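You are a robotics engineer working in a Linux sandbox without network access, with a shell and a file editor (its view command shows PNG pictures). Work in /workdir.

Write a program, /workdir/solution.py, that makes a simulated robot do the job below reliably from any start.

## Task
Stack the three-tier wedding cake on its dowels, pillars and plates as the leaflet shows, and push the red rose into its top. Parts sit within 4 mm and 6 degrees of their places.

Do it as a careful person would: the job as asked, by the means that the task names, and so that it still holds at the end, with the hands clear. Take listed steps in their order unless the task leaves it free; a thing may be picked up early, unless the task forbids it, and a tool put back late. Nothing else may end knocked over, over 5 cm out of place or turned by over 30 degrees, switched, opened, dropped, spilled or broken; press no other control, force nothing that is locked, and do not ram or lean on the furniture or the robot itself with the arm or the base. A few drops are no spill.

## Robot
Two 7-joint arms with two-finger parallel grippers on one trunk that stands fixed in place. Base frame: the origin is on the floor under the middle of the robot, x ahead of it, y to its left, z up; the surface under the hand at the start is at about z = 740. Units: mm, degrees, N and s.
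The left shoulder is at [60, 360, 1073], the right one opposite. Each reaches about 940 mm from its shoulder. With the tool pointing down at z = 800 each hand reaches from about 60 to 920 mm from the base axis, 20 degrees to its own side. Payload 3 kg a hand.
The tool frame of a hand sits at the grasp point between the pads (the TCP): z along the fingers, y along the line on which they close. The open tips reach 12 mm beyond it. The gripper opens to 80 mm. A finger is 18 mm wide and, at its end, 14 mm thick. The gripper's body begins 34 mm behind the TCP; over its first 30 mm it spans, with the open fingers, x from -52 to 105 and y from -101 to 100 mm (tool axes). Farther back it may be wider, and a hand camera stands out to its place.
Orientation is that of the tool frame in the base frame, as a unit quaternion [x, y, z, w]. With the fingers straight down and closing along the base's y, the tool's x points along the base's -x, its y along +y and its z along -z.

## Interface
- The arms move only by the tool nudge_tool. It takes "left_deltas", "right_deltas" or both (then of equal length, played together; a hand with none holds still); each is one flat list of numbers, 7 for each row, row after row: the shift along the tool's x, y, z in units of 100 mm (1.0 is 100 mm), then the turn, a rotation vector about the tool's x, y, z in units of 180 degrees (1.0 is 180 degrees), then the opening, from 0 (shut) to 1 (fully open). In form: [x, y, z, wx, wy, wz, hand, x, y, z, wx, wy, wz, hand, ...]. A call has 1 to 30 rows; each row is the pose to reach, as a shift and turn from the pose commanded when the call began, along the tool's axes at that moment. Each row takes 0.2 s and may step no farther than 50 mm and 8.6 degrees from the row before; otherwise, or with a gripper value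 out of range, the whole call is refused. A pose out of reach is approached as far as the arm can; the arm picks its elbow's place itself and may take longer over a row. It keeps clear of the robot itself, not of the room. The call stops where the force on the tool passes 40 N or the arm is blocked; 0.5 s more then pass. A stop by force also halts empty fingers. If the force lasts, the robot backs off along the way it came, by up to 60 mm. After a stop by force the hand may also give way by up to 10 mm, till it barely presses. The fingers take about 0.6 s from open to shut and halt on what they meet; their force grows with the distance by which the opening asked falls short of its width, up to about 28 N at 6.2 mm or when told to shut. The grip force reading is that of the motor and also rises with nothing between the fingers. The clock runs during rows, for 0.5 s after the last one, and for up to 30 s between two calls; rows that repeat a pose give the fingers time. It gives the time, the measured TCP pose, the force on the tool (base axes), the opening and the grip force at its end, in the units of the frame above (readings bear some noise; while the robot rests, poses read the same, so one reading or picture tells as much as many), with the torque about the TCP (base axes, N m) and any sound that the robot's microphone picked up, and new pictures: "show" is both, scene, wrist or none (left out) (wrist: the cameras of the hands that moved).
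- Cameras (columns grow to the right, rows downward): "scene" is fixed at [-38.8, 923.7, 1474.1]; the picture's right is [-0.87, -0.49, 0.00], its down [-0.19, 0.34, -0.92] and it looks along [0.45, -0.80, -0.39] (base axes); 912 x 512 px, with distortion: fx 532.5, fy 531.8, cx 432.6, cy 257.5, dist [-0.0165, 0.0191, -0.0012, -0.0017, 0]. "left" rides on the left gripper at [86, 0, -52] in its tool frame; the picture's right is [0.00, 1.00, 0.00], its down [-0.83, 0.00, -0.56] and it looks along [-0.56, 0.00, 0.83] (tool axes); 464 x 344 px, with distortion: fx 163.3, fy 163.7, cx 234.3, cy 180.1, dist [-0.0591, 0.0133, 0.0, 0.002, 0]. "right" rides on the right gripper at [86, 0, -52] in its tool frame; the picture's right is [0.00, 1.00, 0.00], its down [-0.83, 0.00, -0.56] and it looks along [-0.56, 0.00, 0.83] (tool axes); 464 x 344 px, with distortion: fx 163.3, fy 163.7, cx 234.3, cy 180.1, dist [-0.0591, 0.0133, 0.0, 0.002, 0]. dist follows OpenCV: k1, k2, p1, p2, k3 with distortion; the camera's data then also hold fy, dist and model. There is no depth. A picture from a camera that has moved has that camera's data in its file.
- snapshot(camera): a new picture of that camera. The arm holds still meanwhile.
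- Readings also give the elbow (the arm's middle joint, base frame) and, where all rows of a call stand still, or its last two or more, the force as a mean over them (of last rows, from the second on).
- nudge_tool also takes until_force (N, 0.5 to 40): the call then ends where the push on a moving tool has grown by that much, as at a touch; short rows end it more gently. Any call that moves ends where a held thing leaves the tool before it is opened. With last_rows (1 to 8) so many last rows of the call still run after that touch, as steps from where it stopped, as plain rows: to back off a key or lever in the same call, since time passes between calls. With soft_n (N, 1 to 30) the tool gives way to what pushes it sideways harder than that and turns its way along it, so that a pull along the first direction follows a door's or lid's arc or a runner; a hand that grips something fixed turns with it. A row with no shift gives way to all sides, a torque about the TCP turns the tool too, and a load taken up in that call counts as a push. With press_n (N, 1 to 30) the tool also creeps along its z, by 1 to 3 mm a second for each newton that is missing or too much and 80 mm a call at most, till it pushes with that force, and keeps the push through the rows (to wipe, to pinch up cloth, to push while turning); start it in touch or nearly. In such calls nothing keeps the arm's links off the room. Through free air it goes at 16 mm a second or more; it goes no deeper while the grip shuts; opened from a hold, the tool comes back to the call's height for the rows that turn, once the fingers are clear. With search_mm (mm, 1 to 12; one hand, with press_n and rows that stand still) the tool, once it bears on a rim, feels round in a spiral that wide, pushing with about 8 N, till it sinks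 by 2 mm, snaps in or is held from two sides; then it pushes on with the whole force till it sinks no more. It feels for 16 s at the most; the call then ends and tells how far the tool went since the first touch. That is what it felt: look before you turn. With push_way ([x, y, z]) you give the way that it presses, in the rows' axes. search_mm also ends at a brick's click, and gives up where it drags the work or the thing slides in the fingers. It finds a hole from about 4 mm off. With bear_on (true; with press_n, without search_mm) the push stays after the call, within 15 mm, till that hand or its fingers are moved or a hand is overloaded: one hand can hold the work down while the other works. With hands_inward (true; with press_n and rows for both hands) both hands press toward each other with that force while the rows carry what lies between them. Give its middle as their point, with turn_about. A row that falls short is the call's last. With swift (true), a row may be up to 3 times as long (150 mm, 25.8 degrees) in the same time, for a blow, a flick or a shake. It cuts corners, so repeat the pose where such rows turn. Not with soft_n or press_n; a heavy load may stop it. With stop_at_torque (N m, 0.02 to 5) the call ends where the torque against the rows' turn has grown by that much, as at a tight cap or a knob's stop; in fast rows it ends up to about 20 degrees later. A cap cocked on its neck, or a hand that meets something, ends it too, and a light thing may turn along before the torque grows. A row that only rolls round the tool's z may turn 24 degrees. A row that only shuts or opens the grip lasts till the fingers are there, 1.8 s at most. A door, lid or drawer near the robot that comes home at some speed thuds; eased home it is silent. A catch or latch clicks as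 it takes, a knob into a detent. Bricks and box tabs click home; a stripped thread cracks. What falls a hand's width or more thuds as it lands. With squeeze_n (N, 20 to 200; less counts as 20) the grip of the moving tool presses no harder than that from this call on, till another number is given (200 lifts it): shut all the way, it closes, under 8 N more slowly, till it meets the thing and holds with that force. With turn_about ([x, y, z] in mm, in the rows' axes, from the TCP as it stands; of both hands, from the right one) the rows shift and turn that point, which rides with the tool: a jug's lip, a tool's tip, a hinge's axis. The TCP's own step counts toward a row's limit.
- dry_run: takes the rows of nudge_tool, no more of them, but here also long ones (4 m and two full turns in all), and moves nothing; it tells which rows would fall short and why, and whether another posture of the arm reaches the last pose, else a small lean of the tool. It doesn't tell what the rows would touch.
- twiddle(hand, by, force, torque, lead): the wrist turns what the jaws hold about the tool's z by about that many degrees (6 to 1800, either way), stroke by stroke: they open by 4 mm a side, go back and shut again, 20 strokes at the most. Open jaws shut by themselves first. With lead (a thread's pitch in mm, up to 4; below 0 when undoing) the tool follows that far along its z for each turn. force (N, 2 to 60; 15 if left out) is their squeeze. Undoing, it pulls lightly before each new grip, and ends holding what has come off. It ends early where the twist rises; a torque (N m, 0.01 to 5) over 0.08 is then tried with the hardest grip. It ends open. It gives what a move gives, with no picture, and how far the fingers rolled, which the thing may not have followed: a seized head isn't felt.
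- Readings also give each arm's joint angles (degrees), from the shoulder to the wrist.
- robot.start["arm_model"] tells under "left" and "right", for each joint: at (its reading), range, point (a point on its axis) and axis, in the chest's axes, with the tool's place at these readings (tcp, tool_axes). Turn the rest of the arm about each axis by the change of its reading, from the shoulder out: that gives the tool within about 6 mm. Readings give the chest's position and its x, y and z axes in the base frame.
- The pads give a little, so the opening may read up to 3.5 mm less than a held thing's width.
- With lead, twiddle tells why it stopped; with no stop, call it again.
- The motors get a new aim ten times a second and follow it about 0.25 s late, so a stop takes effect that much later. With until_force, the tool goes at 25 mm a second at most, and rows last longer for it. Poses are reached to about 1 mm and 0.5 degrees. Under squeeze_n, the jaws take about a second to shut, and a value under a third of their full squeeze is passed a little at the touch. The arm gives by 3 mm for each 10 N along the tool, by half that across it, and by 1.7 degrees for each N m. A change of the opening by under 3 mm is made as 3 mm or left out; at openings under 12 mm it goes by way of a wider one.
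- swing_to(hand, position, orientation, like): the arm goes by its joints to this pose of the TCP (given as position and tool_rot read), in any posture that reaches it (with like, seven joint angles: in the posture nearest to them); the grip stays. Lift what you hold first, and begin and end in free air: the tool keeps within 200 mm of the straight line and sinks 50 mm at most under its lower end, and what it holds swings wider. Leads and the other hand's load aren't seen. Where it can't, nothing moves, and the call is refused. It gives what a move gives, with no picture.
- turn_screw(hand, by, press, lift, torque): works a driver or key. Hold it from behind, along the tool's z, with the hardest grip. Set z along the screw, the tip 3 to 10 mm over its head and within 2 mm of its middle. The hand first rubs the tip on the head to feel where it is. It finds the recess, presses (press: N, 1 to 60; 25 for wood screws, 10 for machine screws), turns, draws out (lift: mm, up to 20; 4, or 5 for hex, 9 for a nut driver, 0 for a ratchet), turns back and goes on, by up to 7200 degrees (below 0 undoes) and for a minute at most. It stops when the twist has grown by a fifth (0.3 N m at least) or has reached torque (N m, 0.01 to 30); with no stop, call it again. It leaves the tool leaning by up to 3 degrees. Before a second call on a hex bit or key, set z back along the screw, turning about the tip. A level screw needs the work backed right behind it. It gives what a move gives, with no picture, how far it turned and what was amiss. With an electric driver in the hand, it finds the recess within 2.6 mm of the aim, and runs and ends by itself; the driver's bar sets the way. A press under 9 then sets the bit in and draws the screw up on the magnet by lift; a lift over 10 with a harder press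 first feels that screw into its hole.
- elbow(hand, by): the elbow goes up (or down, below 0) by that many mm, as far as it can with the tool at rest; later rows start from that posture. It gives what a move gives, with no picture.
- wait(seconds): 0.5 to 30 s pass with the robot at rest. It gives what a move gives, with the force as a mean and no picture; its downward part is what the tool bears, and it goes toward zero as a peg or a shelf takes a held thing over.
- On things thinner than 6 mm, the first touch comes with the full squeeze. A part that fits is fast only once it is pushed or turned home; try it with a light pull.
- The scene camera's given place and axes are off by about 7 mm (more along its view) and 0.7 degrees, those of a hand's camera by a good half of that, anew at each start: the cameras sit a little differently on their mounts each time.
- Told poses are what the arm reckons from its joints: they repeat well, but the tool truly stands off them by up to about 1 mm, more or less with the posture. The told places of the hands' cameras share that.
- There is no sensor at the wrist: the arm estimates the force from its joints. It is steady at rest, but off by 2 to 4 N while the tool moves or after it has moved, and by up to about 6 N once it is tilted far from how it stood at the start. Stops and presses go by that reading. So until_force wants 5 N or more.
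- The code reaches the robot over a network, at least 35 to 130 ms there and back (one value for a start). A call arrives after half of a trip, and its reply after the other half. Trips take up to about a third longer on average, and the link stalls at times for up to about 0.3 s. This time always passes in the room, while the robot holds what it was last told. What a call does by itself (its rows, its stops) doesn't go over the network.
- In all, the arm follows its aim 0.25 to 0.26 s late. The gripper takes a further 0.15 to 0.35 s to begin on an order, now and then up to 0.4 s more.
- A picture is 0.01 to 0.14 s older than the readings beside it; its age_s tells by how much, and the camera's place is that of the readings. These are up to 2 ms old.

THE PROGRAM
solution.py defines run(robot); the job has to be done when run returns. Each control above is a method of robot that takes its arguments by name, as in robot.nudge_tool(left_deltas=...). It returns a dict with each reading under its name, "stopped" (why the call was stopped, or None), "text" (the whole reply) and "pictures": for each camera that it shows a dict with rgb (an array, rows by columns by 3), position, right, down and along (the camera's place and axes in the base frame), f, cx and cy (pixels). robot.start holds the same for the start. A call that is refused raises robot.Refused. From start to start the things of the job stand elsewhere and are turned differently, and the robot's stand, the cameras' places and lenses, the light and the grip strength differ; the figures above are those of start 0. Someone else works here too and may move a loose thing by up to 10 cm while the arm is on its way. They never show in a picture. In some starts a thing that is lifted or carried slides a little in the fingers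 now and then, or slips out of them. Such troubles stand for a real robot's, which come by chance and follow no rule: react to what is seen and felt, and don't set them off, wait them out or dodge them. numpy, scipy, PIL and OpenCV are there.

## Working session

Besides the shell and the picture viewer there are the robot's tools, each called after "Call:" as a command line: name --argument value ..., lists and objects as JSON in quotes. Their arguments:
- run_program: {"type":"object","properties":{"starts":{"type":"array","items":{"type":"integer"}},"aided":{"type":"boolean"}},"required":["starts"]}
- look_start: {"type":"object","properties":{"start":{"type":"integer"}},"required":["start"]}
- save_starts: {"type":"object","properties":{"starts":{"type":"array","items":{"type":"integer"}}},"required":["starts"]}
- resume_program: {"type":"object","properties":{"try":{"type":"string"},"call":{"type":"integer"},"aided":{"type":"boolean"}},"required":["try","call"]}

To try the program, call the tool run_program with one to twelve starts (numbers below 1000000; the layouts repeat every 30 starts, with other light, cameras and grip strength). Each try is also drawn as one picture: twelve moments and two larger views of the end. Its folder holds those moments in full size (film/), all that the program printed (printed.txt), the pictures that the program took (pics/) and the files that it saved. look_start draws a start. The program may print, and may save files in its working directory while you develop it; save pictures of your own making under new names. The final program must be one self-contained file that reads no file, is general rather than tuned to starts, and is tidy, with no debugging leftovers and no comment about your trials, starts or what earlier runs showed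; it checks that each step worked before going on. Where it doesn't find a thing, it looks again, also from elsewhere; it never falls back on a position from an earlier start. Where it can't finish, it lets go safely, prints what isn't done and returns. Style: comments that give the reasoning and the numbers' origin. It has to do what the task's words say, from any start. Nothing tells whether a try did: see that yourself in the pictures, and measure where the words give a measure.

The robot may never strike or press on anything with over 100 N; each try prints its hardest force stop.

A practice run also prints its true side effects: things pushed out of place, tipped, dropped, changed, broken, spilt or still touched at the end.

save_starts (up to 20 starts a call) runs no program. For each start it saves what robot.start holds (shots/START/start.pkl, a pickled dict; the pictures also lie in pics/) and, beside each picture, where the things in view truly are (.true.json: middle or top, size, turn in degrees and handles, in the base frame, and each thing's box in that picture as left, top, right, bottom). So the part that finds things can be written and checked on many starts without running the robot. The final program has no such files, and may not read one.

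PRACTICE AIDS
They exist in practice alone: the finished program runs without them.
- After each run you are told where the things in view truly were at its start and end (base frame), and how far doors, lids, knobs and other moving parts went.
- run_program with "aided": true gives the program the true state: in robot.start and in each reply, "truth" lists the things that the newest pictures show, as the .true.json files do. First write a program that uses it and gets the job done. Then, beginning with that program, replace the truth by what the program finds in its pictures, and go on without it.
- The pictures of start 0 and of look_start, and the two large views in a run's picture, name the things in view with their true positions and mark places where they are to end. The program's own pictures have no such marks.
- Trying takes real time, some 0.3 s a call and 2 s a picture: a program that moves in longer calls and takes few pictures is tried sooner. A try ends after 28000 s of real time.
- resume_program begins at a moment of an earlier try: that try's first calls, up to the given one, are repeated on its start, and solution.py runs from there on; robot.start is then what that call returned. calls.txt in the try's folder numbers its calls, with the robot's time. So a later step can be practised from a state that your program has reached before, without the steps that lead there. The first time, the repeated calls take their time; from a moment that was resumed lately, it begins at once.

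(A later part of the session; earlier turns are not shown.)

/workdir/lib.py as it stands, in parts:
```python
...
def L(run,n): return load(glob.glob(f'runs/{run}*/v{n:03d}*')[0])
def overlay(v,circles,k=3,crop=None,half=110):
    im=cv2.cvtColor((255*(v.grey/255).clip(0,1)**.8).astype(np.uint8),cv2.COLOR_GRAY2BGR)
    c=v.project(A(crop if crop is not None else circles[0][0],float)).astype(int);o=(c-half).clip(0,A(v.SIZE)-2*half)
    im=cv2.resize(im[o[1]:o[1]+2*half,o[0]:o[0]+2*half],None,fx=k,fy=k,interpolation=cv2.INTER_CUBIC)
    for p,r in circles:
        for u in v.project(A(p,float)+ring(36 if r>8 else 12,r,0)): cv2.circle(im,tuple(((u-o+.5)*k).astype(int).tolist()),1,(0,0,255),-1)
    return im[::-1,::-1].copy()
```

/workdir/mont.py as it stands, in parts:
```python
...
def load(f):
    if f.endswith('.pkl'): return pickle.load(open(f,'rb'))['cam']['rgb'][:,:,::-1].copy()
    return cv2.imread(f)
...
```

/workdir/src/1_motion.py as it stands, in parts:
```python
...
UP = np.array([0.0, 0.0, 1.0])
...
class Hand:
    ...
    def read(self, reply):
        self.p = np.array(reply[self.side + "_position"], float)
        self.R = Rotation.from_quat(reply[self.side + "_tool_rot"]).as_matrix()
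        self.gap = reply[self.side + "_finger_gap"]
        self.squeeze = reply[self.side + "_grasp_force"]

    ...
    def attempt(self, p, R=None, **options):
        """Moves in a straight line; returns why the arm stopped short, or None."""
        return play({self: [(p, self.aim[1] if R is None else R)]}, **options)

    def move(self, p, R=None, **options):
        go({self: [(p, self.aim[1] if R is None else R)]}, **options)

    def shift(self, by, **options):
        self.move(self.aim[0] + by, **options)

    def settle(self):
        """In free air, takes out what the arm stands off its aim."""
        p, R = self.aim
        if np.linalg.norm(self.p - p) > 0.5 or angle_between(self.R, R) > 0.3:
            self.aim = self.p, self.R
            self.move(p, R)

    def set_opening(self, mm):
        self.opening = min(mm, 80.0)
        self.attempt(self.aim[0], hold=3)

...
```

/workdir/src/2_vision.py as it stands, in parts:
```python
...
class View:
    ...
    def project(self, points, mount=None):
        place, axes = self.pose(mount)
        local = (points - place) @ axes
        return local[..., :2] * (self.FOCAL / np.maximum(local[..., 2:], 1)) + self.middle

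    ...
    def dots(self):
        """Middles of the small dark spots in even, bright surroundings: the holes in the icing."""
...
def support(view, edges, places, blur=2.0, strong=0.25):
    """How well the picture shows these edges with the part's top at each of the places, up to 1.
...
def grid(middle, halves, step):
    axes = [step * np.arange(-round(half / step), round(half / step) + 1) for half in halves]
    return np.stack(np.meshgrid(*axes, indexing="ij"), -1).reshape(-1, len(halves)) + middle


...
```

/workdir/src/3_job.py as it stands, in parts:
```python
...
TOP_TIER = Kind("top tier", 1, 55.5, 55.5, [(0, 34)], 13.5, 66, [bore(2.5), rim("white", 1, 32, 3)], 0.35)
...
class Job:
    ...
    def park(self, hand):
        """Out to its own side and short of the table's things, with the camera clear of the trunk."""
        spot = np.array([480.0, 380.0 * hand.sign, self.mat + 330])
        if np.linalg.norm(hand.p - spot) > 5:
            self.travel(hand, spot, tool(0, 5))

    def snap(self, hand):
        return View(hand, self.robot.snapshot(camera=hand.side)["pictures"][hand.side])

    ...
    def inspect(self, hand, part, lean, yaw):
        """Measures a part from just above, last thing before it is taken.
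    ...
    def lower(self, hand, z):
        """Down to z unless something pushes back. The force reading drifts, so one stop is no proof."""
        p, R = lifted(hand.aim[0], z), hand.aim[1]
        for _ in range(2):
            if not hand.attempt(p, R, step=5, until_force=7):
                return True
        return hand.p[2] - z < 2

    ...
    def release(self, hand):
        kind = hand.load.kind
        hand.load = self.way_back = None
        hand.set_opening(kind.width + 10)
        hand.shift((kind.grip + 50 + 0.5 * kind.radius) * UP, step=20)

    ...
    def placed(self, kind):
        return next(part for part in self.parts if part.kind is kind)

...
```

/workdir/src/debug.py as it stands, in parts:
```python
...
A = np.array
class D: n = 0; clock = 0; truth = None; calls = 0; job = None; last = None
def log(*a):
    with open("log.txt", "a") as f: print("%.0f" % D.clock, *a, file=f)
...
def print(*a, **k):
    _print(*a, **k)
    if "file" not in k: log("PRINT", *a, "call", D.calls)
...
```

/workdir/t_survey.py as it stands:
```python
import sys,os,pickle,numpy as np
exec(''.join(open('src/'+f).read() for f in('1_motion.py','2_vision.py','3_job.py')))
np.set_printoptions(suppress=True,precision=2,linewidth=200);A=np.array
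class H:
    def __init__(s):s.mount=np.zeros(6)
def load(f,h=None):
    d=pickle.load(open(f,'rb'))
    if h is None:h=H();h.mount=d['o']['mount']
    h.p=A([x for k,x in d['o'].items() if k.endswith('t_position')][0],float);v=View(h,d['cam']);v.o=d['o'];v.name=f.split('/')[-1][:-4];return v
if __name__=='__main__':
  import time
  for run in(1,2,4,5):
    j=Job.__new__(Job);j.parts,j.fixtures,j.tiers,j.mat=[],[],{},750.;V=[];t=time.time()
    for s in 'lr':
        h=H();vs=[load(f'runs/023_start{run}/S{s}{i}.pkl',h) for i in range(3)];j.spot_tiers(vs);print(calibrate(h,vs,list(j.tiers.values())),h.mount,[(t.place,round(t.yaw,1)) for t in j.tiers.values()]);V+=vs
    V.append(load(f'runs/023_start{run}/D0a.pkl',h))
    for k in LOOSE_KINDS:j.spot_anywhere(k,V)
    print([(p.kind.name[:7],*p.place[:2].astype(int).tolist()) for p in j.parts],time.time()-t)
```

```bash
cd /workdir; sed -n '431,$p' src/3_job.py; cat src/debug.py build.sh lg.sh
```

```text
        """The turn of the pegs whose tips hang around this point, and its support."""
        yaws = np.arange(0, 360 / holes.count, 0.5)
        places = grid(tips - 2 * UP, (1.5, 1.5, 4.5), 1.5)
        fits = [support(view, [flanks("white", -1, 0.75 * holes.bore, (-8, -3), at) for at in ring(holes.count, holes.ring, yaw)],
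                        places, 0.0, 0.6).max() for yaw in yaws]
        return yaws[np.argmax(fits)], max(fits)

    def fit_plate(self, tier):
        """The pegs do not show from above, so the other hand watches while this one turns them in line."""
        tier = self.tiers[tier.name]
        holes, kind = tier.kind.holes, tier.kind.holes.plate
        entry = tier.place + holes.pillar.length * UP
        seat = entry + (PLATE + BOSS) * UP
        part, hand, lean, first, yaw = self.plan(kind, seat, turning=0.2)
        self.pick(hand, part, lean, first)
        self.carry(hand, entry, tool(yaw, lean))
        watcher, period = self.other(hand), 360 / holes.count
        self.watch(watcher, entry + (HOVER + 5) * UP)
        for _ in range(5):
            pegs, fit = self.peg_yaw(self.snap(watcher), holes, entry + HOVER * UP)
            # Where pegs hide each other, a small turn shows them better.
            error = wrap(tier.yaw - pegs, period) if fit > 0.25 else 15
            yaw += error if abs(error) < 5 else wrap(yaw + error - hand.natural_yaw(seat), period) + hand.natural_yaw(seat) - yaw
            hand.move(hand.aim[0], tool(yaw, lean))
            if abs(error) < 1.6:
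                break
        else:
            raise Setback("the pegs of the %s cannot be made out" % kind.name)
        self.seat(hand, entry, seat)
        self.confirm(hand, part, kind.edges, seat, 0.2)

    def placed(self, kind):
        return next(part for part in self.parts if part.kind is kind)

    def fork_pose(self, hand, middle, depth, aside=0.0):
        """The upturned hand with its tips "depth" under the board's rim, the upper corners at middle's height."""
        yaw, lean = FORK[hand.side]
        R = tool(yaw, lean, 180)
        chord = np.sqrt(MIDDLE_TIER.radius ** 2 - (FORK_GAP / 2) ** 2)
        return middle + (depth - chord) * heading(yaw) + aside * heading(yaw + 90) - R @ [9, 0, 12], R

    def fork(self, middles, depth, rise, step):
        """Both hands to where the board's rim bears on their fingers, "rise" above these places."""
        go({hand: [self.fork_pose(hand, middle + (rise - depth / np.tan(np.radians(FORK[hand.side][1]))) * UP, depth)]
            for hand, middle in middles.items()}, step=step)

    def fit_middle_tier(self):
        tier, plate = self.tiers[MIDDLE_TIER.name], self.placed(LARGE_PLATE)
        height = MIDDLE_TIER.length
        self.way_back = self.leave_fork
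        middles = {}
        for hand in self.hands:
            yaw, lean = FORK[hand.side]
            hand.opening = FORK_GAP
            p, R = self.fork_pose(hand, tier.place + 40 * UP, -15)
            self.travel(hand, lifted(p - 65 * heading(yaw), self.mat + 270), tool(yaw, lean))
            hand.roll(-180 * hand.sign)
            if hand is self.left:
                plate.place, fit = refine([self.look(hand, *self.fork_pose(hand, plate.place + 60 * UP, -15))], LARGE_PLATE.edges, plate.place, 4.0)
            self.measure_tier(tier, self.look(hand, p, R))
            middles[hand] = tier.place - height * UP
        go({hand: [self.fork_pose(hand, middle + 28 * UP, -6)] for hand, middle in middles.items()}, step=25)
        self.fork(middles, -6, -7, 8)
        self.fork(middles, 8, 0, 4)
        self.fork(middles, 9, 14, 3)
        self.snap(self.left)
        way = plate.place - BOSS * UP - middles[self.left]
        self.fork(middles, 9, 78, 10)
        self.fork(middles, 9, way[2] + 41, 15)
        seats = {hand: middle + way for hand, middle in middles.items()}
        self.fork(seats, 9, 41, 15)
        self.fork(seats, 9, 23, 5)
        self.snap(self.left)
        overhang = np.sqrt(LARGE_PLATE.radius ** 2 - (FORK_GAP / 2) ** 2) - np.sqrt(MIDDLE_TIER.radius ** 2 - (FORK_GAP / 2) ** 2)
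        for hand in (self.right, self.left):
            lean = np.radians(FORK[hand.side][1])
            for depth in (7, 5, 3, 1, -3):
                rise = 1.5 + min(18 * np.sin(lean), (overhang + depth) * np.tan(lean))
                aside = min(3.0, 0.5 * (9 - depth)) if hand is self.right else 0.0
                hand.move(*self.fork_pose(hand, seats[hand] + rise * UP, depth, aside), step=1.5, hold=2)
            hand.move(*self.fork_pose(hand, seats[hand] + rise * UP, -20, aside), step=8)
            self.snap(self.left)
        go({hand: [self.fork_pose(hand, seat + 125 * UP, -40)] for hand, seat in seats.items()})
        tier.place, tier.loose = seats[self.left] + height * UP, False
        seen = hole_pattern(self.snap(self.left), MIDDLE_TIER.holes, tier.place[2])
        self.leave_fork()
        if not seen or apart(seen[0], tier.place) > 4:
            raise GiveUp("the middle tier does not sit on its boss")
        tier.place, tier.yaw = seen

    def leave_fork(self):
        self.way_back = None
        for hand in self.hands:
            yaw, lean = FORK[hand.side]
            if hand.R[2, 0] > 0:
                self.travel(hand, np.array([640, 50 + 200 * hand.sign, self.mat + 340]), tool(0.8 * yaw, 46, 180))
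                hand.roll(180 * hand.sign)
            self.park(hand)

    def fit_top_tier(self):
        plate = self.placed(SMALL_PLATE)
        seat = plate.place + (TOP_TIER.length - BOSS) * UP
        part, hand, lean, first, yaw = self.plan(TOP_TIER, seat, turning=0.2)
        self.pick(hand, part, lean, first)
        self.carry(hand, plate.place, tool(yaw, lean))
        self.seat(hand, plate.place, seat)
        self.confirm(hand, part, TOP_TIER.edges[:1], seat, 0.5)

    def fit_rose(self):
        tier = self.placed(TOP_TIER)
        part, hand, lean, first, yaw = self.plan(ROSE, tier.place + ROSE_HEAD * UP)
        self.pick(hand, part, lean, first)
        self.carry(hand, tier.place, tool(yaw, lean))
        self.watch(self.other(hand), tier.place + HOVER * UP)
        views = [self.snap(self.other(hand)), self.snap(hand)]
        hole, fit = refine(views[1:], TOP_TIER.edges[:1], tier.place)
        if fit < 0.4:
            raise Setback("the hole in the top tier does not show")
        # The round head lets the stem tip in the fingers, and the hole forgives only 1.5 mm.
        held = hand.p + ROSE.grip * UP
        stem, _ = refine(views, ROSE_STEM, held, 5.0)
        entry = hole - (stem - held) * all(support(view, ROSE_STEM, stem[None]) > 0.35 for view in views)
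        # The tier yields by 9 mm before a miss is felt. It also yields, with about 1 N, to the 2 mm
        # by which the head is pushed beyond its seat.
        self.seat(hand, entry, hole + ROSE_HEAD * UP, feel=14.0, short=-2.0)
        self.confirm(hand, part, ROSE.edges, hole + ROSE_HEAD * UP, 0.3)

    def persist(self, step, *args):
        for _ in range(4):
            try:
                return step(*args)
            except (Setback, self.robot.Refused) as trouble:
                print("Setback: %s" % trouble)
                self.let_go()
        raise GiveUp("four attempts failed")

    def let_go(self):
        if self.way_back:
            self.way_back()

    def steps(self):
        return [("survey of the table", self.persist, self.survey),
                ("long dowels", self.fit_all, BOTTOM_TIER, "dowel"),
                ("long pillars", self.fit_all, BOTTOM_TIER, "pillar"),
                ("large plate", self.persist, self.fit_plate, BOTTOM_TIER),
                ("middle tier", self.persist, self.fit_middle_tier),
                ("short dowels", self.fit_all, MIDDLE_TIER, "dowel"),
                ("short pillars", self.fit_all, MIDDLE_TIER, "pillar"),
                ("small plate", self.persist, self.fit_plate, MIDDLE_TIER),
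                ("top tier", self.persist, self.fit_top_tier),
                ("rose", self.persist, self.fit_rose)]


def run(robot):
    job = Job(robot)
    steps = job.steps()
    for number, (name, step, *args) in enumerate(steps):
        try:
            step(*args)
        except (GiveUp, Setback, robot.Refused) as trouble:
            print("Gave up: %s. Not done: %s." % (trouble, ", ".join(name for name, *_ in steps[number:])))
            break
        print("Done: %s" % name)
    for hand in job.hands:
        job.park(hand)


# ===== development harness =====
import pickle, sys, time, copy, traceback
np.set_printoptions(suppress=True, precision=1, linewidth=220)
A = np.array
class D: n = 0; clock = 0; truth = None; calls = 0; job = None; last = None
def log(*a):
    with open("log.txt", "a") as f: print("%.0f" % D.clock, *a, file=f)
def caller(k=2):
    f = sys._getframe(k); names = []
    while f and len(names) < 4:
        if f.f_code.co_name not in ("look", "<listcomp>", "wrapped", "<lambda>", "<genexpr>"): names.append(f.f_code.co_name)
        f = f.f_back
    return names
def true_near(p, r=45):
    ts = [t for t in D.truth or [] if apart(A(t["centre"]), p) < r and abs(t["foot_top_z"][1] - p[2]) < 25]
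    ts.sort(key=lambda t: apart(A(t["centre"]), p) + abs(t["foot_top_z"][1] - p[2]))
    return ts and "T[%s %s y%.0f t%d z%s]" % (ts[0]["name"], A(ts[0]["centre"][:2]), ts[0]["yaw"], ts[0]["tilt"], A(ts[0]["foot_top_z"])) or ""
class Spy:
    def __init__(s, robot): s.robot, s.start, s.Refused = robot, robot.start, robot.Refused
    def __getattr__(s, k): return getattr(s.robot, k)
    def nudge_tool(s, **k):
        D.calls += 1; o = s.robot.nudge_tool(**k); D.clock = o["clock"]; D.last = o
        for key in o:
            if "sound" in key or "heard" in key: log("  SOUND", caller(4)[:3], o[key])
        if o["stopped"]: log("  stop", caller(4)[:3], o["stopped"][:90], o["left_contact_force"], o["right_contact_force"])
        return o
    def snapshot(s, camera):
        D.calls += 1; o = s.robot.snapshot(camera=camera); D.truth = o.get("truth"); D.n += 1
        if camera != "scene":
            h = D.job.left if camera == "left" else D.job.right
            for g in D.job.hands:
                if g.load and D.truth:
                    top = g.p + g.load.kind.grip * UP
                    ts = [t for t in D.truth if apart(A(t["centre"]), top) < 15 and abs(t["foot_top_z"][1] - top[2]) < 25]
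                    if ts: log("    held", ts[0]["name"], "off", A([*ts[0]["centre"][:2], ts[0]["foot_top_z"][1]]) - top, "tilt", ts[0]["tilt"])
            name = "v%03d_%s" % (D.n, caller(3)[0])
            pickle.dump(dict(cam=o["pictures"][camera], o={camera + "_position": h.p, "mount": h.mount, "truth": D.truth, "gap": h.gap, "other": (D.job.other(h).p, D.job.other(h).R)}), open(name + ".pkl", "wb"))
        return o
_refine = refine
def refine(views, edges, near, *a, **k):
    p, fit = _refine(views, edges, near, *a, **k)
    log("  v%d" % D.n, caller()[0], p, "d", p - near, "fit %.2f" % fit, true_near(p + edges[0].at * (caller()[0] == "confirm") - UP * min(0, edges[0].drops.min()) * (caller()[0] == "confirm")))
    return p, fit
_send = send
def send(paths, **k):
    r = _send(paths, **k)
    if r and "fell short" in r:
        log("  SHORT", caller()[:4], [(h.p, h.p - p[-1][0], round(angle_between(h.R, p[-1][1]), 1), q(h)) for h, p in paths.items()], D.last["text"][:300].split("clock")[0])
    return r
_calibrate = calibrate
def calibrate(hand, views, tiers):
    ok = _calibrate(hand, views, tiers); log("calib", hand.side, ok, hand.mount, [(t.place, round(t.yaw, 1)) for t in tiers]); return ok
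def spy(name, show):
    f = getattr(Job, name)
    def wrapped(self, *a, **k):
        r = f(self, *a, **k); s = show(self, r, *a)
        if s: log(s)
        return r
    setattr(Job, name, wrapped)
def q(h): return A(D.last[h.side + "_joint angles"]).round().astype(int)
spy("plan", lambda s, r, *a: "plan %s %s %s lean %d yaws %.0f %.0f call %d" % (r[0].kind.name, r[0].place, r[1].side, *r[2:], D.calls))
spy("pick", lambda s, r, h, *a: "  picked gap %.1f F %.1f q %s" % (h.gap, h.squeeze, q(h)))
spy("carry", lambda s, r, h, *a: "  carried %s gap %.1f F %.1f q %s" % (h.p, h.gap, h.squeeze, q(h)))
spy("feel_down", lambda s, r, h, z: not r and "  felt at %s lag %.1f goal %.1f" % (h.p, h.p[2] - h.aim[0][2], z))
spy("lower", lambda s, r, h, z: not r and "  lower stopped at %s goal %.1f" % (h.p, z))
spy("peg_yaw", lambda s, r, *a: "  v%d pegs %.1f fit %.2f %s" % (D.n, *r, true_near(a[2] + 30 * UP)))
spy("spot", lambda s, r, k, *a: "spot %s missing %d %s" % (k.name, s.missing(k), [p.place[:2].round().tolist() for p in s.parts if p.kind is k]))
_print = print
def print(*a, **k):
    _print(*a, **k)
    if "file" not in k: log("PRINT", *a, "call", D.calls)
def save_state(job, name):
    st = dict(mat=job.mat, fixtures=job.fixtures, mounts=[h.mount for h in job.hands], calls=D.calls,
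              parts=[(p.kind.name, p.place, p.yaw, p.loose, {i: k.name for i, k in p.filled.items()}) for p in job.parts])
    pickle.dump(st, open("state_%s.pkl" % name.replace(" ", "_"), "wb"))
def load_state(job, st):
    K = {k.name: k for k in LOOSE_KINDS + [BOTTOM_TIER, MIDDLE_TIER]}
    job.mat, job.fixtures = st["mat"], st["fixtures"]
    for h, m in zip(job.hands, st["mounts"]): h.mount = m; h.opening = min(80, h.gap)
    for n, place, yaw, loose, filled in st["parts"]:
        p = Part(K[n], place, yaw); p.loose = loose; p.filled = {i: K[k] for i, k in filled.items()}; job.parts.append(p)
        if K[n].holes: job.tiers[n] = p
_Jinit = Job.__init__
def _init(self, robot):
    _Jinit(self, robot); D.job = self
    if STATE: load_state(self, STATE)
Job.__init__ = _init
_steps = Job.steps
def _dsteps(self):
    st = (CUSTOM(self) if CUSTOM else _steps(self))[FIRST:LAST]
    def wrap_step(name, f):
        def g(*a):
            f(*a); save_state(self, name)
        return g
    return [(n, wrap_step(n, f), *a) for n, f, *a in st]
Job.steps = _dsteps
_run = run
STATE = CUSTOM = FIRST = LAST = None
def run(robot):
    if STATE:
        robot.start = {**robot.start, **robot.wait(seconds=0.5)}; D.calls = STATE["calls"] + 1
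    t = time.process_time()
    try: _run(Spy(robot))
    except Exception: log(traceback.format_exc()); _print(traceback.format_exc()[-600:])
    log("end cpu %.0f calls %d pics %d" % (time.process_time() - t, D.calls, D.n))
#!/bin/bash
# build.sh            -> final program;  build.sh dev [extra.py] -> with harness
cd /workdir; cat src/1_motion.py src/2_vision.py src/3_job.py > solution.py
if [ "$1" = dev ]; then cat src/debug.py $2 >> solution.py; fi
python3 -m py_compile solution.py && wc -l solution.py
#!/bin/bash
grep -v '^[0-9]* spot' runs/$1*/log.txt | sed 's/np.float64//g; s/array//g; s/ T\[bottom.*//; s/ cake / /; s/separator //; s/the force on the tool changed by as much as was asked;[a-z ]*/FORCE /; s/; the commanded pose is now the//'"; s/'play', //; s/'attempt', //; s/stopped in //" | cut -c1-190
```

```bash
cd /workdir; ls runs/036_start17*/ runs/036_start17*/film; sed -n 415,462p runs/036_start17*/calls.txt | cut -c1-220; grep -n "v9[0-9]\|held" runs/036_start17*/log.txt | tail -12; for s in 7 14 15 16 18 19 20 21 22; do echo == $s; ./lg.sh 036_start$s | sed -n '/plan top tier/,/Done: top/p'; done
```

```text
runs/036_start17/:
calls.txt
film
film.png
log.txt
pics
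printed.txt
solution.py
state_large_plate.pkl
state_long_dowels.pkl
state_long_pillars.pkl
state_middle_tier.pkl
state_short_dowels.pkl
state_short_pillars.pkl
state_small_plate.pkl
state_survey_of_the_table.pkl
v001_tour.pkl
v002_tour.pkl
v003_tour.pkl
v004_tour.pkl
v005_tour.pkl
v006_tour.pkl
v007_tour.pkl
v008_tour.pkl
v009_inspect.pkl
v010_pick.pkl
v011_fit_dowel_or_pillar.pkl
v012_confirm.pkl
v013_inspect.pkl
v014_pick.pkl
v015_fit_dowel_or_pillar.pkl
v016_confirm.pkl
v017_inspect.pkl
v018_pick.pkl
v019_fit_dowel_or_pillar.pkl
v020_confirm.pkl
v021_inspect.pkl
v022_pick.pkl
v023_fit_dowel_or_pillar.pkl
v024_confirm.pkl
v025_inspect.pkl
v026_inspect.pkl
v027_pick.pkl
v028_fit_dowel_or_pillar.pkl
v029_confirm.pkl
v030_inspect.pkl
v031_inspect.pkl
v032_pick.pkl
v033_fit_dowel_or_pillar.pkl
v034_confirm.pkl
v035_inspect.pkl
v036_inspect.pkl
v037_pick.pkl
v038_fit_dowel_or_pillar.pkl
v039_confirm.pkl
v040_inspect.pkl
v041_inspect.pkl
v042_pick.pkl
v043_fit_dowel_or_pillar.pkl
v044_confirm.pkl
v045_inspect.pkl
v046_inspect.pkl
v047_pick.pkl
v048_fit_plate.pkl
v049_confirm.pkl
v050_fit_middle_tier.pkl
v051_fit_middle_tier.pkl
v052_fit_middle_tier.pkl
v053_fit_middle_tier.pkl
v054_fit_middle_tier.pkl
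v055_fit_middle_tier.pkl
v056_fit_middle_tier.pkl
v057_fit_middle_tier.pkl
v058_inspect.pkl
v059_pick.pkl
v060_fit_dowel_or_pillar.pkl
v061_confirm.pkl
v062_inspect.pkl
v063_pick.pkl
v064_fit_dowel_or_pillar.pkl
v065_confirm.pkl
v066_inspect.pkl
v067_pick.pkl
v068_fit_dowel_or_pillar.pkl
v069_confirm.pkl
v070_inspect.pkl
v071_inspect.pkl
v072_pick.pkl
v073_fit_dowel_or_pillar.pkl
v074_confirm.pkl
v075_inspect.pkl
v076_inspect.pkl
v077_pick.pkl
v078_fit_dowel_or_pillar.pkl
v079_confirm.pkl
v080_inspect.pkl
v081_inspect.pkl
v082_pick.pkl
v083_fit_dowel_or_pillar.pkl
v084_confirm.pkl
v085_inspect.pkl
v086_inspect.pkl
v087_pick.pkl
v088_fit_plate.pkl
v089_fit_plate.pkl
v090_confirm.pkl
v091_inspect.pkl
v092_inspect.pkl
v093_pick.pkl
v094_confirm.pkl
v095_confirm.pkl
v096_confirm.pkl
v097_tour.pkl
v098_tour.pkl
v099_tour.pkl
v100_tour.pkl
v101_tour.pkl
v102_tour.pkl
v103_tour.pkl
v104_tour.pkl
v105_inspect.pkl
v106_inspect.pkl
v107_around.pkl
v108_around.pkl
v109_around.pkl
v110_tour.pkl
v111_tour.pkl
v112_tour.pkl
v113_tour.pkl
v114_tour.pkl
v115_tour.pkl
v116_tour.pkl
v117_tour.pkl
v118_inspect.pkl
v119_inspect.pkl
v120_around.pkl
v121_around.pkl
v122_around.pkl
v123_tour.pkl
v124_tour.pkl
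v125_tour.pkl
v126_tour.pkl
v127_tour.pkl
v128_tour.pkl
v129_tour.pkl
v130_tour.pkl

runs/036_start17/film:
00_0s.png
01_43s.png
02_65s.png
03_99s.png
04_147s.png
05_186s.png
06_259s.png
07_323s.png
08_446s.png
09_612s.png
10_681s.png
11_766s.png
415 589.5 s nudge_tool
416 590.8 s nudge_tool
417 592.2 s nudge_tool
418 593.5 s nudge_tool
419 594.7 s nudge_tool
420 596.3 s nudge_tool
421 597.8 s nudge_tool
422 597.9 s snapshot
423 601.0 s nudge_tool
424 604.6 s nudge_tool
425 604.6 s snapshot
426 607.1 s nudge_tool
427 607.2 s snapshot
428 608.4 s nudge_tool
429 609.3 s nudge_tool
430 609.5 s snapshot
431 611.7 s nudge_tool
432 612.8 s nudge_tool
433 614.0 s nudge_tool
434 615.1 s nudge_tool
435 616.4 s nudge_tool
436 620.4 s nudge_tool
437 621.3 s nudge_tool
438 622.3 s nudge_tool
439 623.2 s nudge_tool
440 624.6 s nudge_tool
441 625.9 s nudge_tool
442 627.3 s nudge_tool
443 628.7 s nudge_tool
444 629.8 s nudge_tool
445 631.2 s nudge_tool
446 632.9 s nudge_tool
447 633.0 s snapshot
448 634.8 s nudge_tool
449 634.9 s snapshot
450 636.9 s nudge_tool
451 637.0 s snapshot
452 638.7 s nudge_tool
453 641.3 s nudge_tool
454 641.4 s snapshot
455 643.2 s nudge_tool
456 643.2 s snapshot
457 646.2 s nudge_tool
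458 646.2 s snapshot
459 650.8 s nudge_tool
460 650.8 s snapshot
461 654.4 s nudge_tool
462 656.8 s nudge_tool
122:458     held short cake dowel off [-0.2  0.6 -0.5] tilt 0
132:492     held short cake pillar off [ 0.4 -0.2 -0.1] tilt 0
141:522     held short cake pillar off [0.  0.2 1.4] tilt 1
150:551     held short cake pillar off [-0.8  0.6  0.7] tilt 0
162:598   v90 confirm [ 797.    50.3 1042.8] d [0.  0.5 0. ] fit 0.77 T[short cake pillar [831.  48.] y-90 t0 z[ 979. 1024.]]
165:607   v92 inspect [865.  239.2 805.2] d [ 1.  -0.8  0. ] fit 0.82 
166:609   v93 pick [865.  239.3 805.2] d [0.  0.2 0. ] fit 0.51 
167:613   stop ['play', 'attempt', 'set_opening'] stopped in row 3 (left hand): the held thing left the tool; the commanded pose is now the  [-2.3, -1.6, 0.4] [1.8, 0.5, 1.3]
168:615   stop ['play', 'attempt', 'set_opening'] stopped in row 3 (left hand): the held thing left the tool; the commanded pose is now the  [-2.0, -0.9, -0.7] [1.7, 0.6, 1.2]
171:633   v94 confirm [ 802.7   50.8 1084.3] d [5.6 1.  0. ] fit 0.06 
172:635   v95 confirm [ 800.7   53.8 1084.3] d [3.6 4.  0. ] fit -0.07 
173:637   v96 confirm [ 797.    50.2 1084.3] d [0.  0.4 0. ] fit 0.08 
== 7
655 plan top tier [864.  240.  806.3] left lean 25 yaws -15 -15 call 445
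665   v99 inspect [864.5 240.2 806.3] d [0.5 0.2 0. ] fit 0.85 
668   v100 pick [863.3 240.5 806.3] d [-1.2  0.3  0. ] fit 0.56 
672   stop ['set_opening'] row 3 (left hand): the held thing left the tool  [-1.2, -1.3, 0.8] [-0.3, -0.2, -0.8]
673   stop ['set_opening'] row 3 (left hand): the held thing left the tool  [-1.2, -0.1, 0.9] [-0.3, -0.3, -0.8]
676   picked gap 57.1 F 4.5 q [ 3 57  7 76 -5 23 -5]
680   carried [ 795.6   50.6 1103.2] gap 57.1 F 4.6 q [ 18  33   7  75 -10  48  13]
688   stop ['lower'] row 3 (left hand): FORCE [-2.8, -1.7, -1.8] [-0.9, 1.5, -0.4]
693   v101 confirm [ 796.5   50.  1084.9] d [ 0.6 -0.5  0. ] fit 1.00 
693 PRINT Done: top tier call 469
== 14
637 plan top tier [864.  240.  806.3] left lean 25 yaws -15 -15 call 423
646   v91 inspect [863.9 240.8 806.3] d [-0.1  0.8  0. ] fit 0.87 
649   v92 pick [861.  241.5 806.3] d [-2.9  0.7  0. ] fit 0.49 
658   picked gap 57.3 F 4.4 q [ 1 57  9 76 -8 22 -4]
663   carried [ 795.4   52.4 1104.2] gap 57.3 F 4.6 q [ 16  33  10  75 -12  48  15]
672   stop ['lower'] row 3 (left hand): FORCE [-0.9, -0.4, -1.2] [1.2, -0.2, -0.3]
677   v93 confirm [ 794.4   51.6 1085.5] d [-0.6 -0.5  0. ] fit 1.00 
677 PRINT Done: top tier call 449
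== 15
604 plan top tier [864. 240. 806.] left lean 25 yaws -15 -15 call 418
614   v92 inspect [864.9 240.5 806. ] d [0.9 0.5 0. ] fit 0.85 
616   v93 pick [862.2 240.8 806. ] d [-2.6  0.3  0. ] fit 0.56 
620   stop ['set_opening'] row 3 (left hand): the held thing left the tool  [1.9, 0.4, 2.2] [0.0, -2.3, -2.1]
624   picked gap 56.9 F 5.1 q [ 1 58  9 76 -9 23 -3]
628   carried [ 794.8   51.8 1103.3] gap 56.9 F 5.0 q [ 15  33  11  75 -13  48  14]
637   stop ['lower'] row 3 (left hand): FORCE [0.8, 0.1, -1.6] [0.9, -0.3, -1.8]
638   stop ['lower'] row 3 (left hand): FORCE [1.9, -0.2, 0.5] [0.9, -0.2, -1.9]
638   lower stopped at [ 794.9   51.7 1078.8] goal 1073.1
643   v94 confirm [ 796.8   51.1 1084.6] d [ 2. -1.  0.] fit 1.00 
643 PRINT Done: top tier call 444
== 16
598 plan top tier [864.  240.  805.4] left lean 25 yaws -15 -15 call 423
607   v92 inspect [864.  240.5 805.4] d [0.  0.5 0. ] fit 0.86 
609   v93 pick [862.9 240.7 805.4] d [-1.1  0.2  0. ] fit 0.58 
614   stop ['set_opening'] row 3 (left hand): the held thing left the tool  [0.1, -0.6, 2.2] [-0.6, 0.2, -0.9]
617   picked gap 56.3 F 5.4 q [ 3 57  6 76 -4 22 -6]
622   carried [ 796.6   49.8 1103.8] gap 56.3 F 5.7 q [ 18  33   7  74 -10  48  13]
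630   stop ['lower'] row 3 (left hand): FORCE [0.8, 0.0, -0.8] [-0.8, -0.7, -0.2]
632   stop ['lower'] row 3 (left hand): FORCE [0.7, 0.2, 0.8] [-0.8, -0.7, -0.3]
632   lower stopped at [ 796.    50.9 1079.6] goal 1073.2
637   v94 confirm [ 796.1   50.4 1084.7] d [-0.5 -0.4  0. ] fit 1.00 
637 PRINT Done: top tier call 450
== 18
602 plan top tier [867.  240.  805.7] left lean 25 yaws -15 -15 call 420
612   v92 inspect [865.6 239.2 805.7] d [-1.4 -0.8  0. ] fit 0.81 
614   v93 pick [865.9 239.  805.7] d [ 0.3 -0.2  0. ] fit 0.57 
620   stop ['set_opening'] row 3 (left hand): the held thing left the tool  [-0.2, 0.3, -1.0] [1.1, -2.0, 1.4]
622   picked gap 57.2 F 4.3 q [ 3 58  7 76 -6 22 -5]
628   carried [ 796.8   49.9 1103.4] gap 57.2 F 4.0 q [ 17  33   8  74 -11  48  14]
636   stop ['lower'] row 3 (left hand): FORCE [1.1, -1.2, -0.1] [1.9, -0.9, 0.2]
641   v94 confirm [ 794.8   49.2 1085. ] d [-1.3 -0.4  0. ] fit 1.00 
641 PRINT Done: top tier call 446
== 19
627 plan top tier [867.  240.  806.6] left lean 25 yaws -15 -15 call 444
636   v98 inspect [866.4 239.7 806.6] d [-0.6 -0.3  0. ] fit 0.79 
638   v99 pick [867.9 239.8 806.6] d [1.5 0.2 0. ] fit 0.52 
643   stop ['set_opening'] row 3 (left hand): the held thing left the tool  [-0.9, -0.6, 3.1] [1.8, 1.3, 0.3]
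646   picked gap 56.7 F 4.8 q [ 3 58  7 75 -5 22 -6]
650   carried [ 797.9   49.6 1103.7] gap 56.7 F 5.1 q [ 18  34   8  74 -10  48  14]
658   stop ['lower'] row 3 (left hand): FORCE [0.3, -0.9, 0.3] [1.3, 1.3, -0.2]
659   stop ['lower'] row 3 (left hand): FORCE [0.4, -0.6, 0.5] [1.3, 1.2, -0.1]
659   lower stopped at [ 797.6   49.7 1079. ] goal 1074.0
665   v100 confirm [ 799.1   49.6 1085.5] d [ 1.4 -0.2  0. ] fit 1.00 
665 PRINT Done: top tier call 468
== 20
635 plan top tier [864.  240.  805.5] left lean 25 yaws -15 -15 call 422
645   v92 inspect [864.9 240.2 805.5] d [0.9 0.2 0. ] fit 0.84 
648   v93 pick [864.9 240.2 805.5] d [0. 0. 0.] fit 0.52 
654   stop ['set_opening'] row 3 (left hand): the held thing left the tool  [-1.3, 1.3, 2.1] [0.4, -0.7, 2.2]
656   picked gap 57.2 F 4.8 q [ 1 58  9 76 -8 22 -4]
660   carried [ 796.8   51.  1102.5] gap 57.2 F 4.7 q [ 16  33  10  75 -12  48  14]
670   stop ['lower'] row 3 (left hand): FORCE [-0.7, 1.9, -0.3] [-0.5, 0.0, 1.5]
674   v94 confirm [ 797.1   50.8 1084. ] d [0.1 0.  0. ] fit 1.00 
674 PRINT Done: top tier call 447
== 21
596 plan top tier [864. 240. 806.] left lean 25 yaws -15 -15 call 423
605   v92 inspect [865.1 239.7 806. ] d [ 1.1 -0.3  0. ] fit 0.84 
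607   v93 pick [864.1 240.  806. ] d [-1.   0.3  0. ] fit 0.54 
615   picked gap 57.0 F 5.0 q [ -2  58  12  75 -14  23  -1]
620   carried [ 798.1   49.9 1103.4] gap 57.0 F 4.8 q [ 11  35  17  73 -17  49  17]
628   stop ['lower'] row 3 (left hand): FORCE [1.4, 0.2, -1.0] [-1.1, -0.7, 0.5]
629   stop ['lower'] row 3 (left hand): FORCE [2.4, 0.3, -0.1] [-1.0, -0.9, 0.4]
629   lower stopped at [ 798.    50.1 1078.7] goal 1073.4
634   v94 confirm [ 796.7   50.2 1084.9] d [-1.  0.  0.] fit 1.00 
634 PRINT Done: top tier call 450
== 22
627 plan top tier [864.  240.  805.4] left lean 25 yaws -15 -15 call 427
637   v92 inspect [864.6 240.8 805.4] d [0.6 0.8 0. ] fit 0.84 
639   v93 pick [863.6 241.  805.4] d [-1.   0.2  0. ] fit 0.60 
643   stop ['set_opening'] row 3 (left hand): the held thing left the tool  [0.8, -0.6, 2.5] [-0.5, 0.9, 0.2]
648   picked gap 56.8 F 4.8 q [ 3 57  7 76 -3 22 -7]
653   carried [ 795.9   48.7 1103.8] gap 56.8 F 5.2 q [ 19  33   6  74 -10  48  14]
662   stop ['lower'] row 3 (left hand): FORCE [0.3, -0.1, -1.0] [0.5, 1.8, 0.6]
663   stop ['lower'] row 3 (left hand): FORCE [0.9, 0.3, 0.7] [0.5, 1.8, 0.6]
663   lower stopped at [ 796.3   48.9 1078.5] goal 1073.1
668   v94 confirm [ 795.9   49.4 1084.6] d [-0.2  0.3  0. ] fit 1.00 
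668 PRINT Done: top tier call 454
```

```bash
cd /workdir; cat lib.py mont.py sim.py
```

```text
exec(open('t_survey.py').read().split("if __name__")[0])
import glob
def L(run,n): return load(glob.glob(f'runs/{run}*/v{n:03d}*')[0])
def overlay(v,circles,k=3,crop=None,half=110):
    im=cv2.cvtColor((255*(v.grey/255).clip(0,1)**.8).astype(np.uint8),cv2.COLOR_GRAY2BGR)
    c=v.project(A(crop if crop is not None else circles[0][0],float)).astype(int);o=(c-half).clip(0,A(v.SIZE)-2*half)
    im=cv2.resize(im[o[1]:o[1]+2*half,o[0]:o[0]+2*half],None,fx=k,fy=k,interpolation=cv2.INTER_CUBIC)
    for p,r in circles:
        for u in v.project(A(p,float)+ring(36 if r>8 else 12,r,0)): cv2.circle(im,tuple(((u-o+.5)*k).astype(int).tolist()),1,(0,0,255),-1)
    return im[::-1,::-1].copy()
import sys,cv2,pickle,numpy as np
def load(f):
    if f.endswith('.pkl'): return pickle.load(open(f,'rb'))['cam']['rgb'][:,:,::-1].copy()
    return cv2.imread(f)
def mont(files,out,k=2,cols=2,flip=True,gam=.75):
    ims=[]
    for f in files:
        f,*crop=f.split(':')
        import glob;f=sorted(glob.glob(f))[0];im=load(f)
        if flip and im.shape[1]==464: im=im[::-1,::-1]
        if crop:
            x,y,w=map(int,crop[0].split(','));im=im[y:y+int(w*344/464),x:x+w]
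        im=cv2.resize(im,(int(464*k),int(344*k)),interpolation=cv2.INTER_CUBIC)
        im=(255*(im/255.)**gam).astype(np.uint8)
        cv2.putText(im,f.split('/')[-1],(5,20),0,.6,(0,255,255),2);ims.append(im)
    while len(ims)%cols: ims.append(ims[0]*0)
    cv2.imwrite(out,np.vstack([np.hstack(ims[i:i+cols]) for i in range(0,len(ims),cols)]))
if __name__=='__main__':
    mont(sys.argv[4:],sys.argv[1],float(sys.argv[2]),int(sys.argv[3]))
# offline planning with a saved state
exec(open('lib.py').read())
class FR:
    start=pickle.load(open('shots/0/start.pkl','rb'))
def mk(f):
    st=pickle.load(open(f,'rb')); job=Job(FR)
    K = {k.name: k for k in LOOSE_KINDS + [BOTTOM_TIER, MIDDLE_TIER]}
    job.mat, job.fixtures = st["mat"], st["fixtures"]
    for n, place, yaw, loose, filled in st["parts"]:
        p = Part(K[n], place, yaw); p.loose = loose; p.filled = {i: K[k] for i, k in filled.items()}; job.parts.append(p)
        if K[n].holes: job.tiers[n] = p
    return job
```

```bash
cd /workdir; python3 mont.py v/a.png 1.2 3 "runs/036_start17/v092*" "runs/036_start17/v093*" "runs/036_start17/v094*" "runs/036_start17/v095*" "runs/036_start17/v096*" "runs/036_start17/v097*"; python3 - <<'E'
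import pickle
for n in ['v092_inspect','v093_pick','v094_confirm','v095_confirm','v096_confirm','v097_tour']:
    d=pickle.load(open(f'/workdir/runs/036_start17/{n}.pkl','rb'))
    print(n,d['o']['left_position'],d['o']['gap'],[(t['name'],t['centre'],t['foot_top_z'],t['tilt']) for t in d['o']['truth'] if 'tier' in t['name'] or 'small' in t['name'] or 'rose' in t['name']])
E
```

```text
v092_inspect [864.3 240.2 885.7] 79.8 [('bottom cake tier', [795.0, 50.0, 796.0], [750.0, 842.0], 0), ('middle cake tier', [796.0, 51.0, 943.0], [907.0, 979.0], 0)]
v093_pick [864.7 239.6 824.7] 79.8 [('bottom cake tier', [795.0, 50.0, 796.0], [750.0, 842.0], 0), ('middle cake tier', [796.0, 51.0, 943.0], [907.0, 979.0], 0)]
v094_confirm [ 796.6   49.3 1154.2] 75.9 [('bottom cake tier', [795.0, 50.0, 796.0], [750.0, 842.0], 0), ('middle cake tier', [796.0, 51.0, 943.0], [907.0, 979.0], 0)]
v095_confirm [ 810.    97.6 1154. ] 75.9 [('bottom cake tier', [795.0, 50.0, 796.0], [750.0, 842.0], 0), ('middle cake tier', [796.0, 51.0, 943.0], [907.0, 979.0], 0)]
v096_confirm [ 783.9    1.4 1153.8] 75.9 [('bottom cake tier', [795.0, 50.0, 796.0], [750.0, 842.0], 0), ('middle cake tier', [796.0, 51.0, 943.0], [907.0, 979.0], 0)]
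v097_tour [595.8 199.9 970.6] 80.1 [('bottom cake tier', [795.0, 50.0, 796.0], [750.0, 842.0], 0), ('middle cake tier', [796.0, 51.0, 943.0], [907.0, 979.0], 0)]
```

View /workdir/v/a.png

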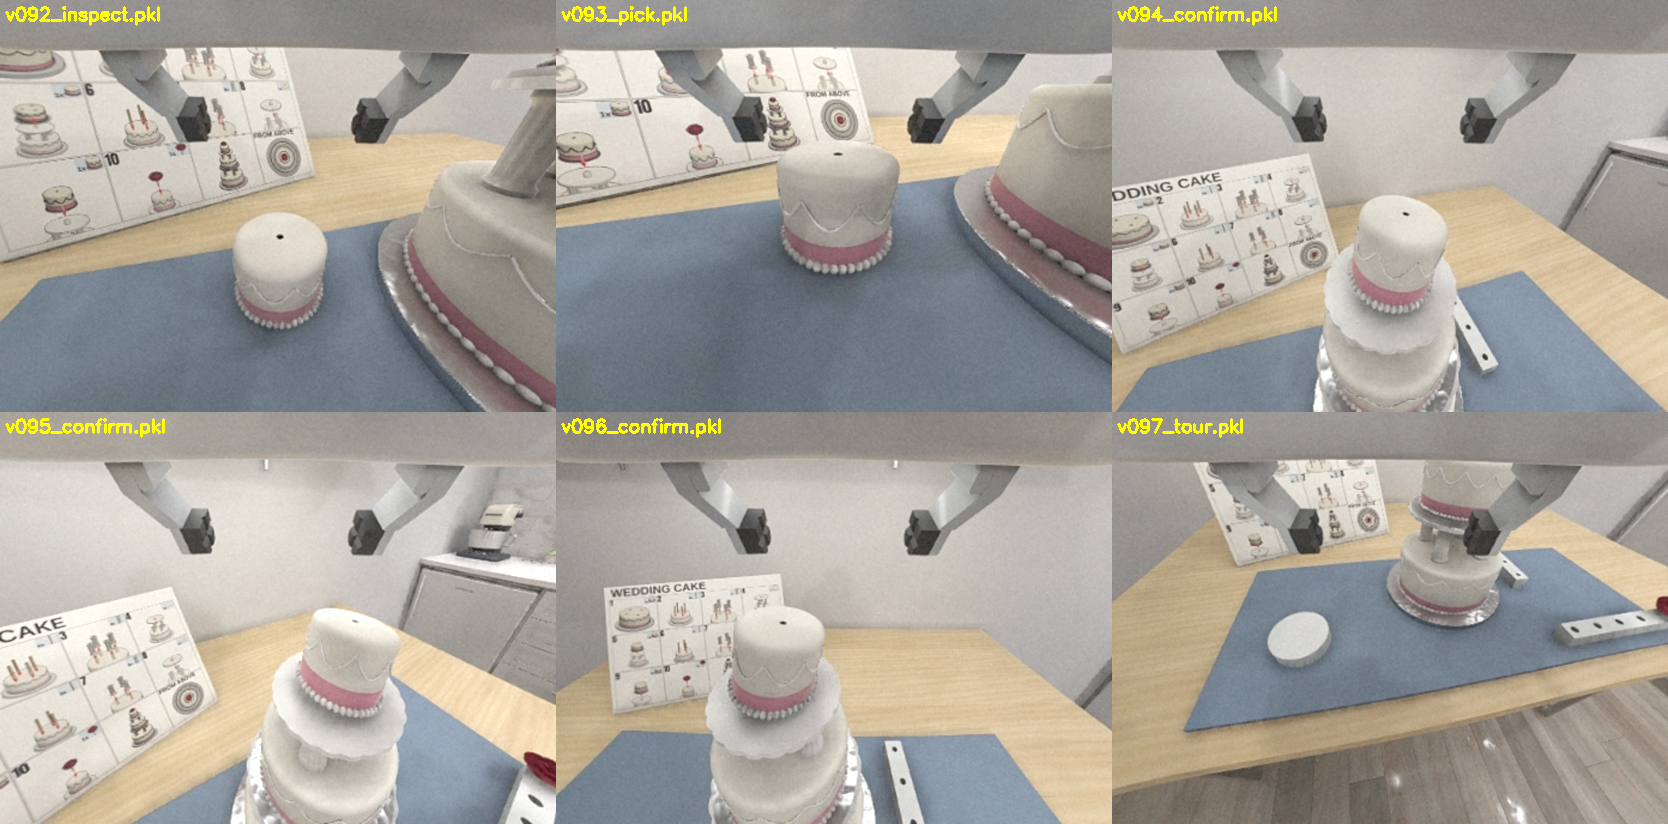

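```bash
cd /workdir; cat > t1.py <<'E'
exec(open('lib.py').read())
vs=[L('036_start17',n) for n in (94,95,96)]
for v in vs: print(v.dots(), v.project(A([797,50,1084.3])))
pl=grid(A([797,50,1090.]),(20,20,20),1.0)
f=sum(support(v,TOP_TIER.edges[:1],pl) for v in vs); print(pl[f.argmax()],f.max())
p=pl[f.argmax()]
ims=[overlay(v,[(A([797,50.3,1084.3]),32),(A([797,50.3,1029]),54),(A([797,50.3,1029]),34),(p,2.5)],k=3,crop=A([797,50,1055]),half=90) for v in vs]
v=L('036_start18',94)
ims.append(overlay(v,[(A([795,49.5,1085]),32),(A([795,49.5,1029]),54),(A([795,49.5,1029]),34)],k=3,crop=A([797,50,1055]),half=90))
cv2.imwrite('v/a.png',np.vstack([np.hstack(ims[:2]),np.hstack(ims[2:])]))
E
python3 t1.py; cat runs/036_start17/printed.txt | tail -30; ls runs/036_start17/pics | wc -l
```

```text
[[237.89  81.  ]
 [260.25 120.16]
 [564.24 168.61]
 [601.66 174.37]
 [542.77 196.28]
 [337.34 258.46]
 [486.97 260.55]
 [500.16 302.37]] [354.83 246.23]
[[ 32.14  38.97]
 [674.88  78.04]
 [615.01  84.22]
 [585.15 129.24]
 [462.76 171.85]
 [595.44 191.04]
 [516.82 222.78]
 [536.94 269.59]] [274.82 250.93]
[[270.28  65.89]
 [281.61 107.83]
 [534.44 194.24]
 [623.79 195.07]
 [513.93 214.33]
 [415.98 261.96]] [434.58 253.22]
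[ 799.   39. 1090.] 2.932505
Done: survey of the table
Done: long dowels
Done: long pillars
Done: large plate
Done: middle tier
Done: short dowels
Done: short pillars
Done: small plate
Setback: stopped in row 6 (left hand): the force on the tool passed its limit at 40 N (the readings are from after the stop); the commanded pose is now the measured one
Setback: the left arm fell short
Setback: the top tier is no longer where it was
Setback: the top tier is no longer where it was
Gave up: four attempts failed. Not done: top tier, rose.
266
```

View /workdir/v/a.png

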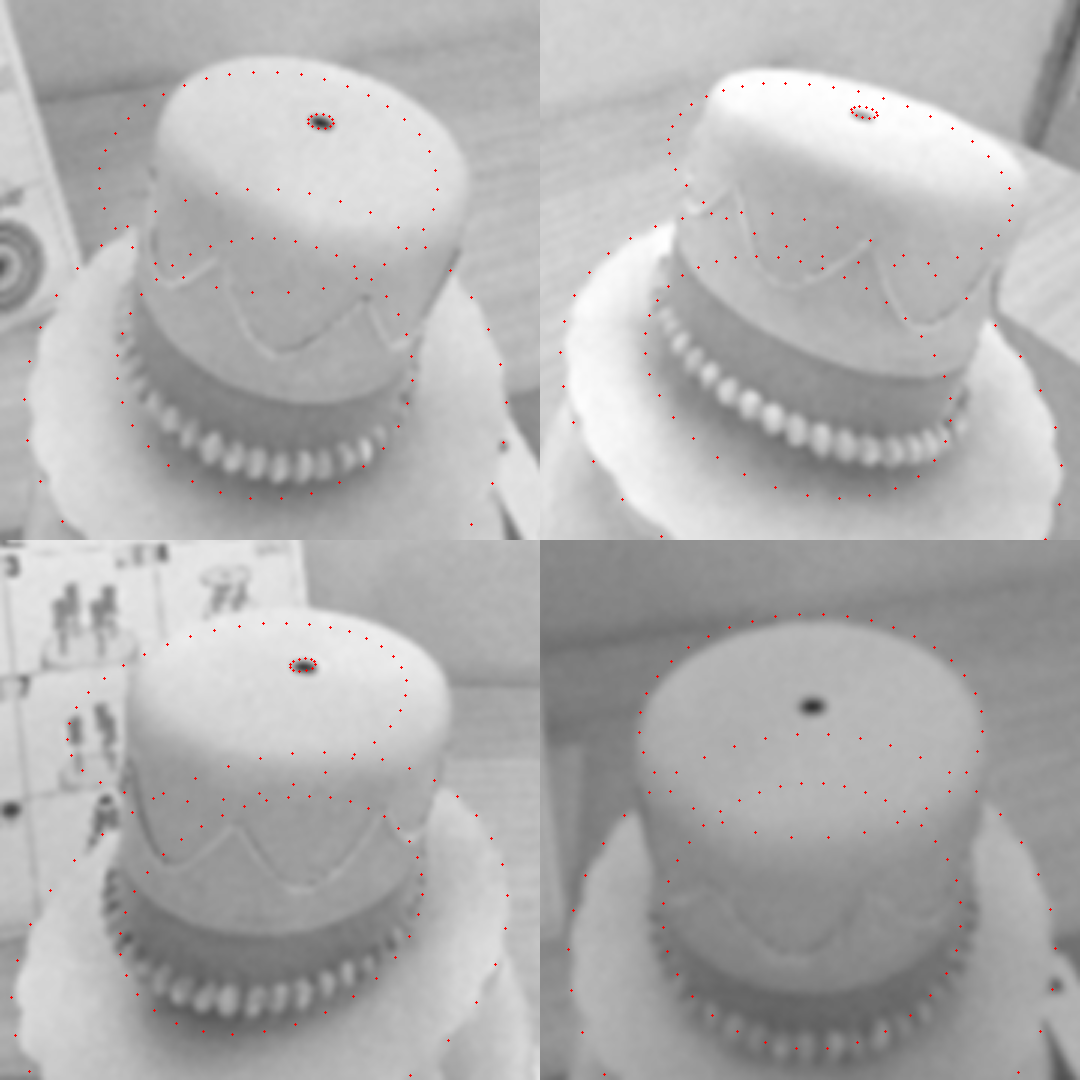

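View /workdir/runs/036_start17/film/09_612s.png

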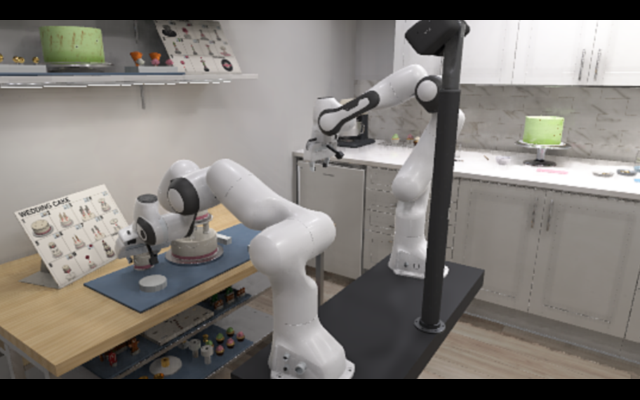

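```bash
cd /workdir; cat > x6.py <<'E'
def exp(job):
    global TOP_TIER
    part = job.placed(TOP_TIER)
    for grip, final in ((13.5, 10), (19, 10), (19, 13)):
        TOP_TIER = TOP_TIER._replace(grip=grip); part.kind = TOP_TIER
        hand, lean, yaw = job.left, 25, -15
        job.park(job.right)
        hand.opening = 80.0
        job.inspect(hand, part, lean, yaw)
        grasp = part.place - grip * UP
        hand.move(grasp + (grip + 20) * UP); hand.settle()
        log("lower", job.lower(hand, grasp[2]), hand.p)
        job.snap(hand)
        hand.load = part
        for sq in range(4, final + 1, 3):
            hand.set_opening(66 - sq); log("  squash", sq, hand.gap, hand.squeeze)
        job.snap(hand)
        hand.shift(30 * UP, step=10); log("  lifted", D.n + 1, hand.gap, hand.squeeze); job.snap(hand)
        hand.shift(250 * UP); log("  up", D.n + 1, hand.gap, hand.squeeze); job.snap(hand)
        hand.shift(-250 * UP); log("  down", D.n + 1, hand.gap, hand.squeeze); job.snap(hand)
        hand.attempt(hand.aim[0], hold=25); log("  waited", D.n + 1, hand.gap, hand.squeeze); job.snap(hand)
        job.lower(hand, grasp[2]); log("  set down", D.n + 1, hand.p[2] - grasp[2], hand.gap, hand.squeeze); job.snap(hand)
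        job.release(hand)
def CUSTOM(job): return [("survey", job.persist, job.survey), ("exp", exp, job)]
E
./build.sh dev x6.py
```

```text
1180 solution.py
```

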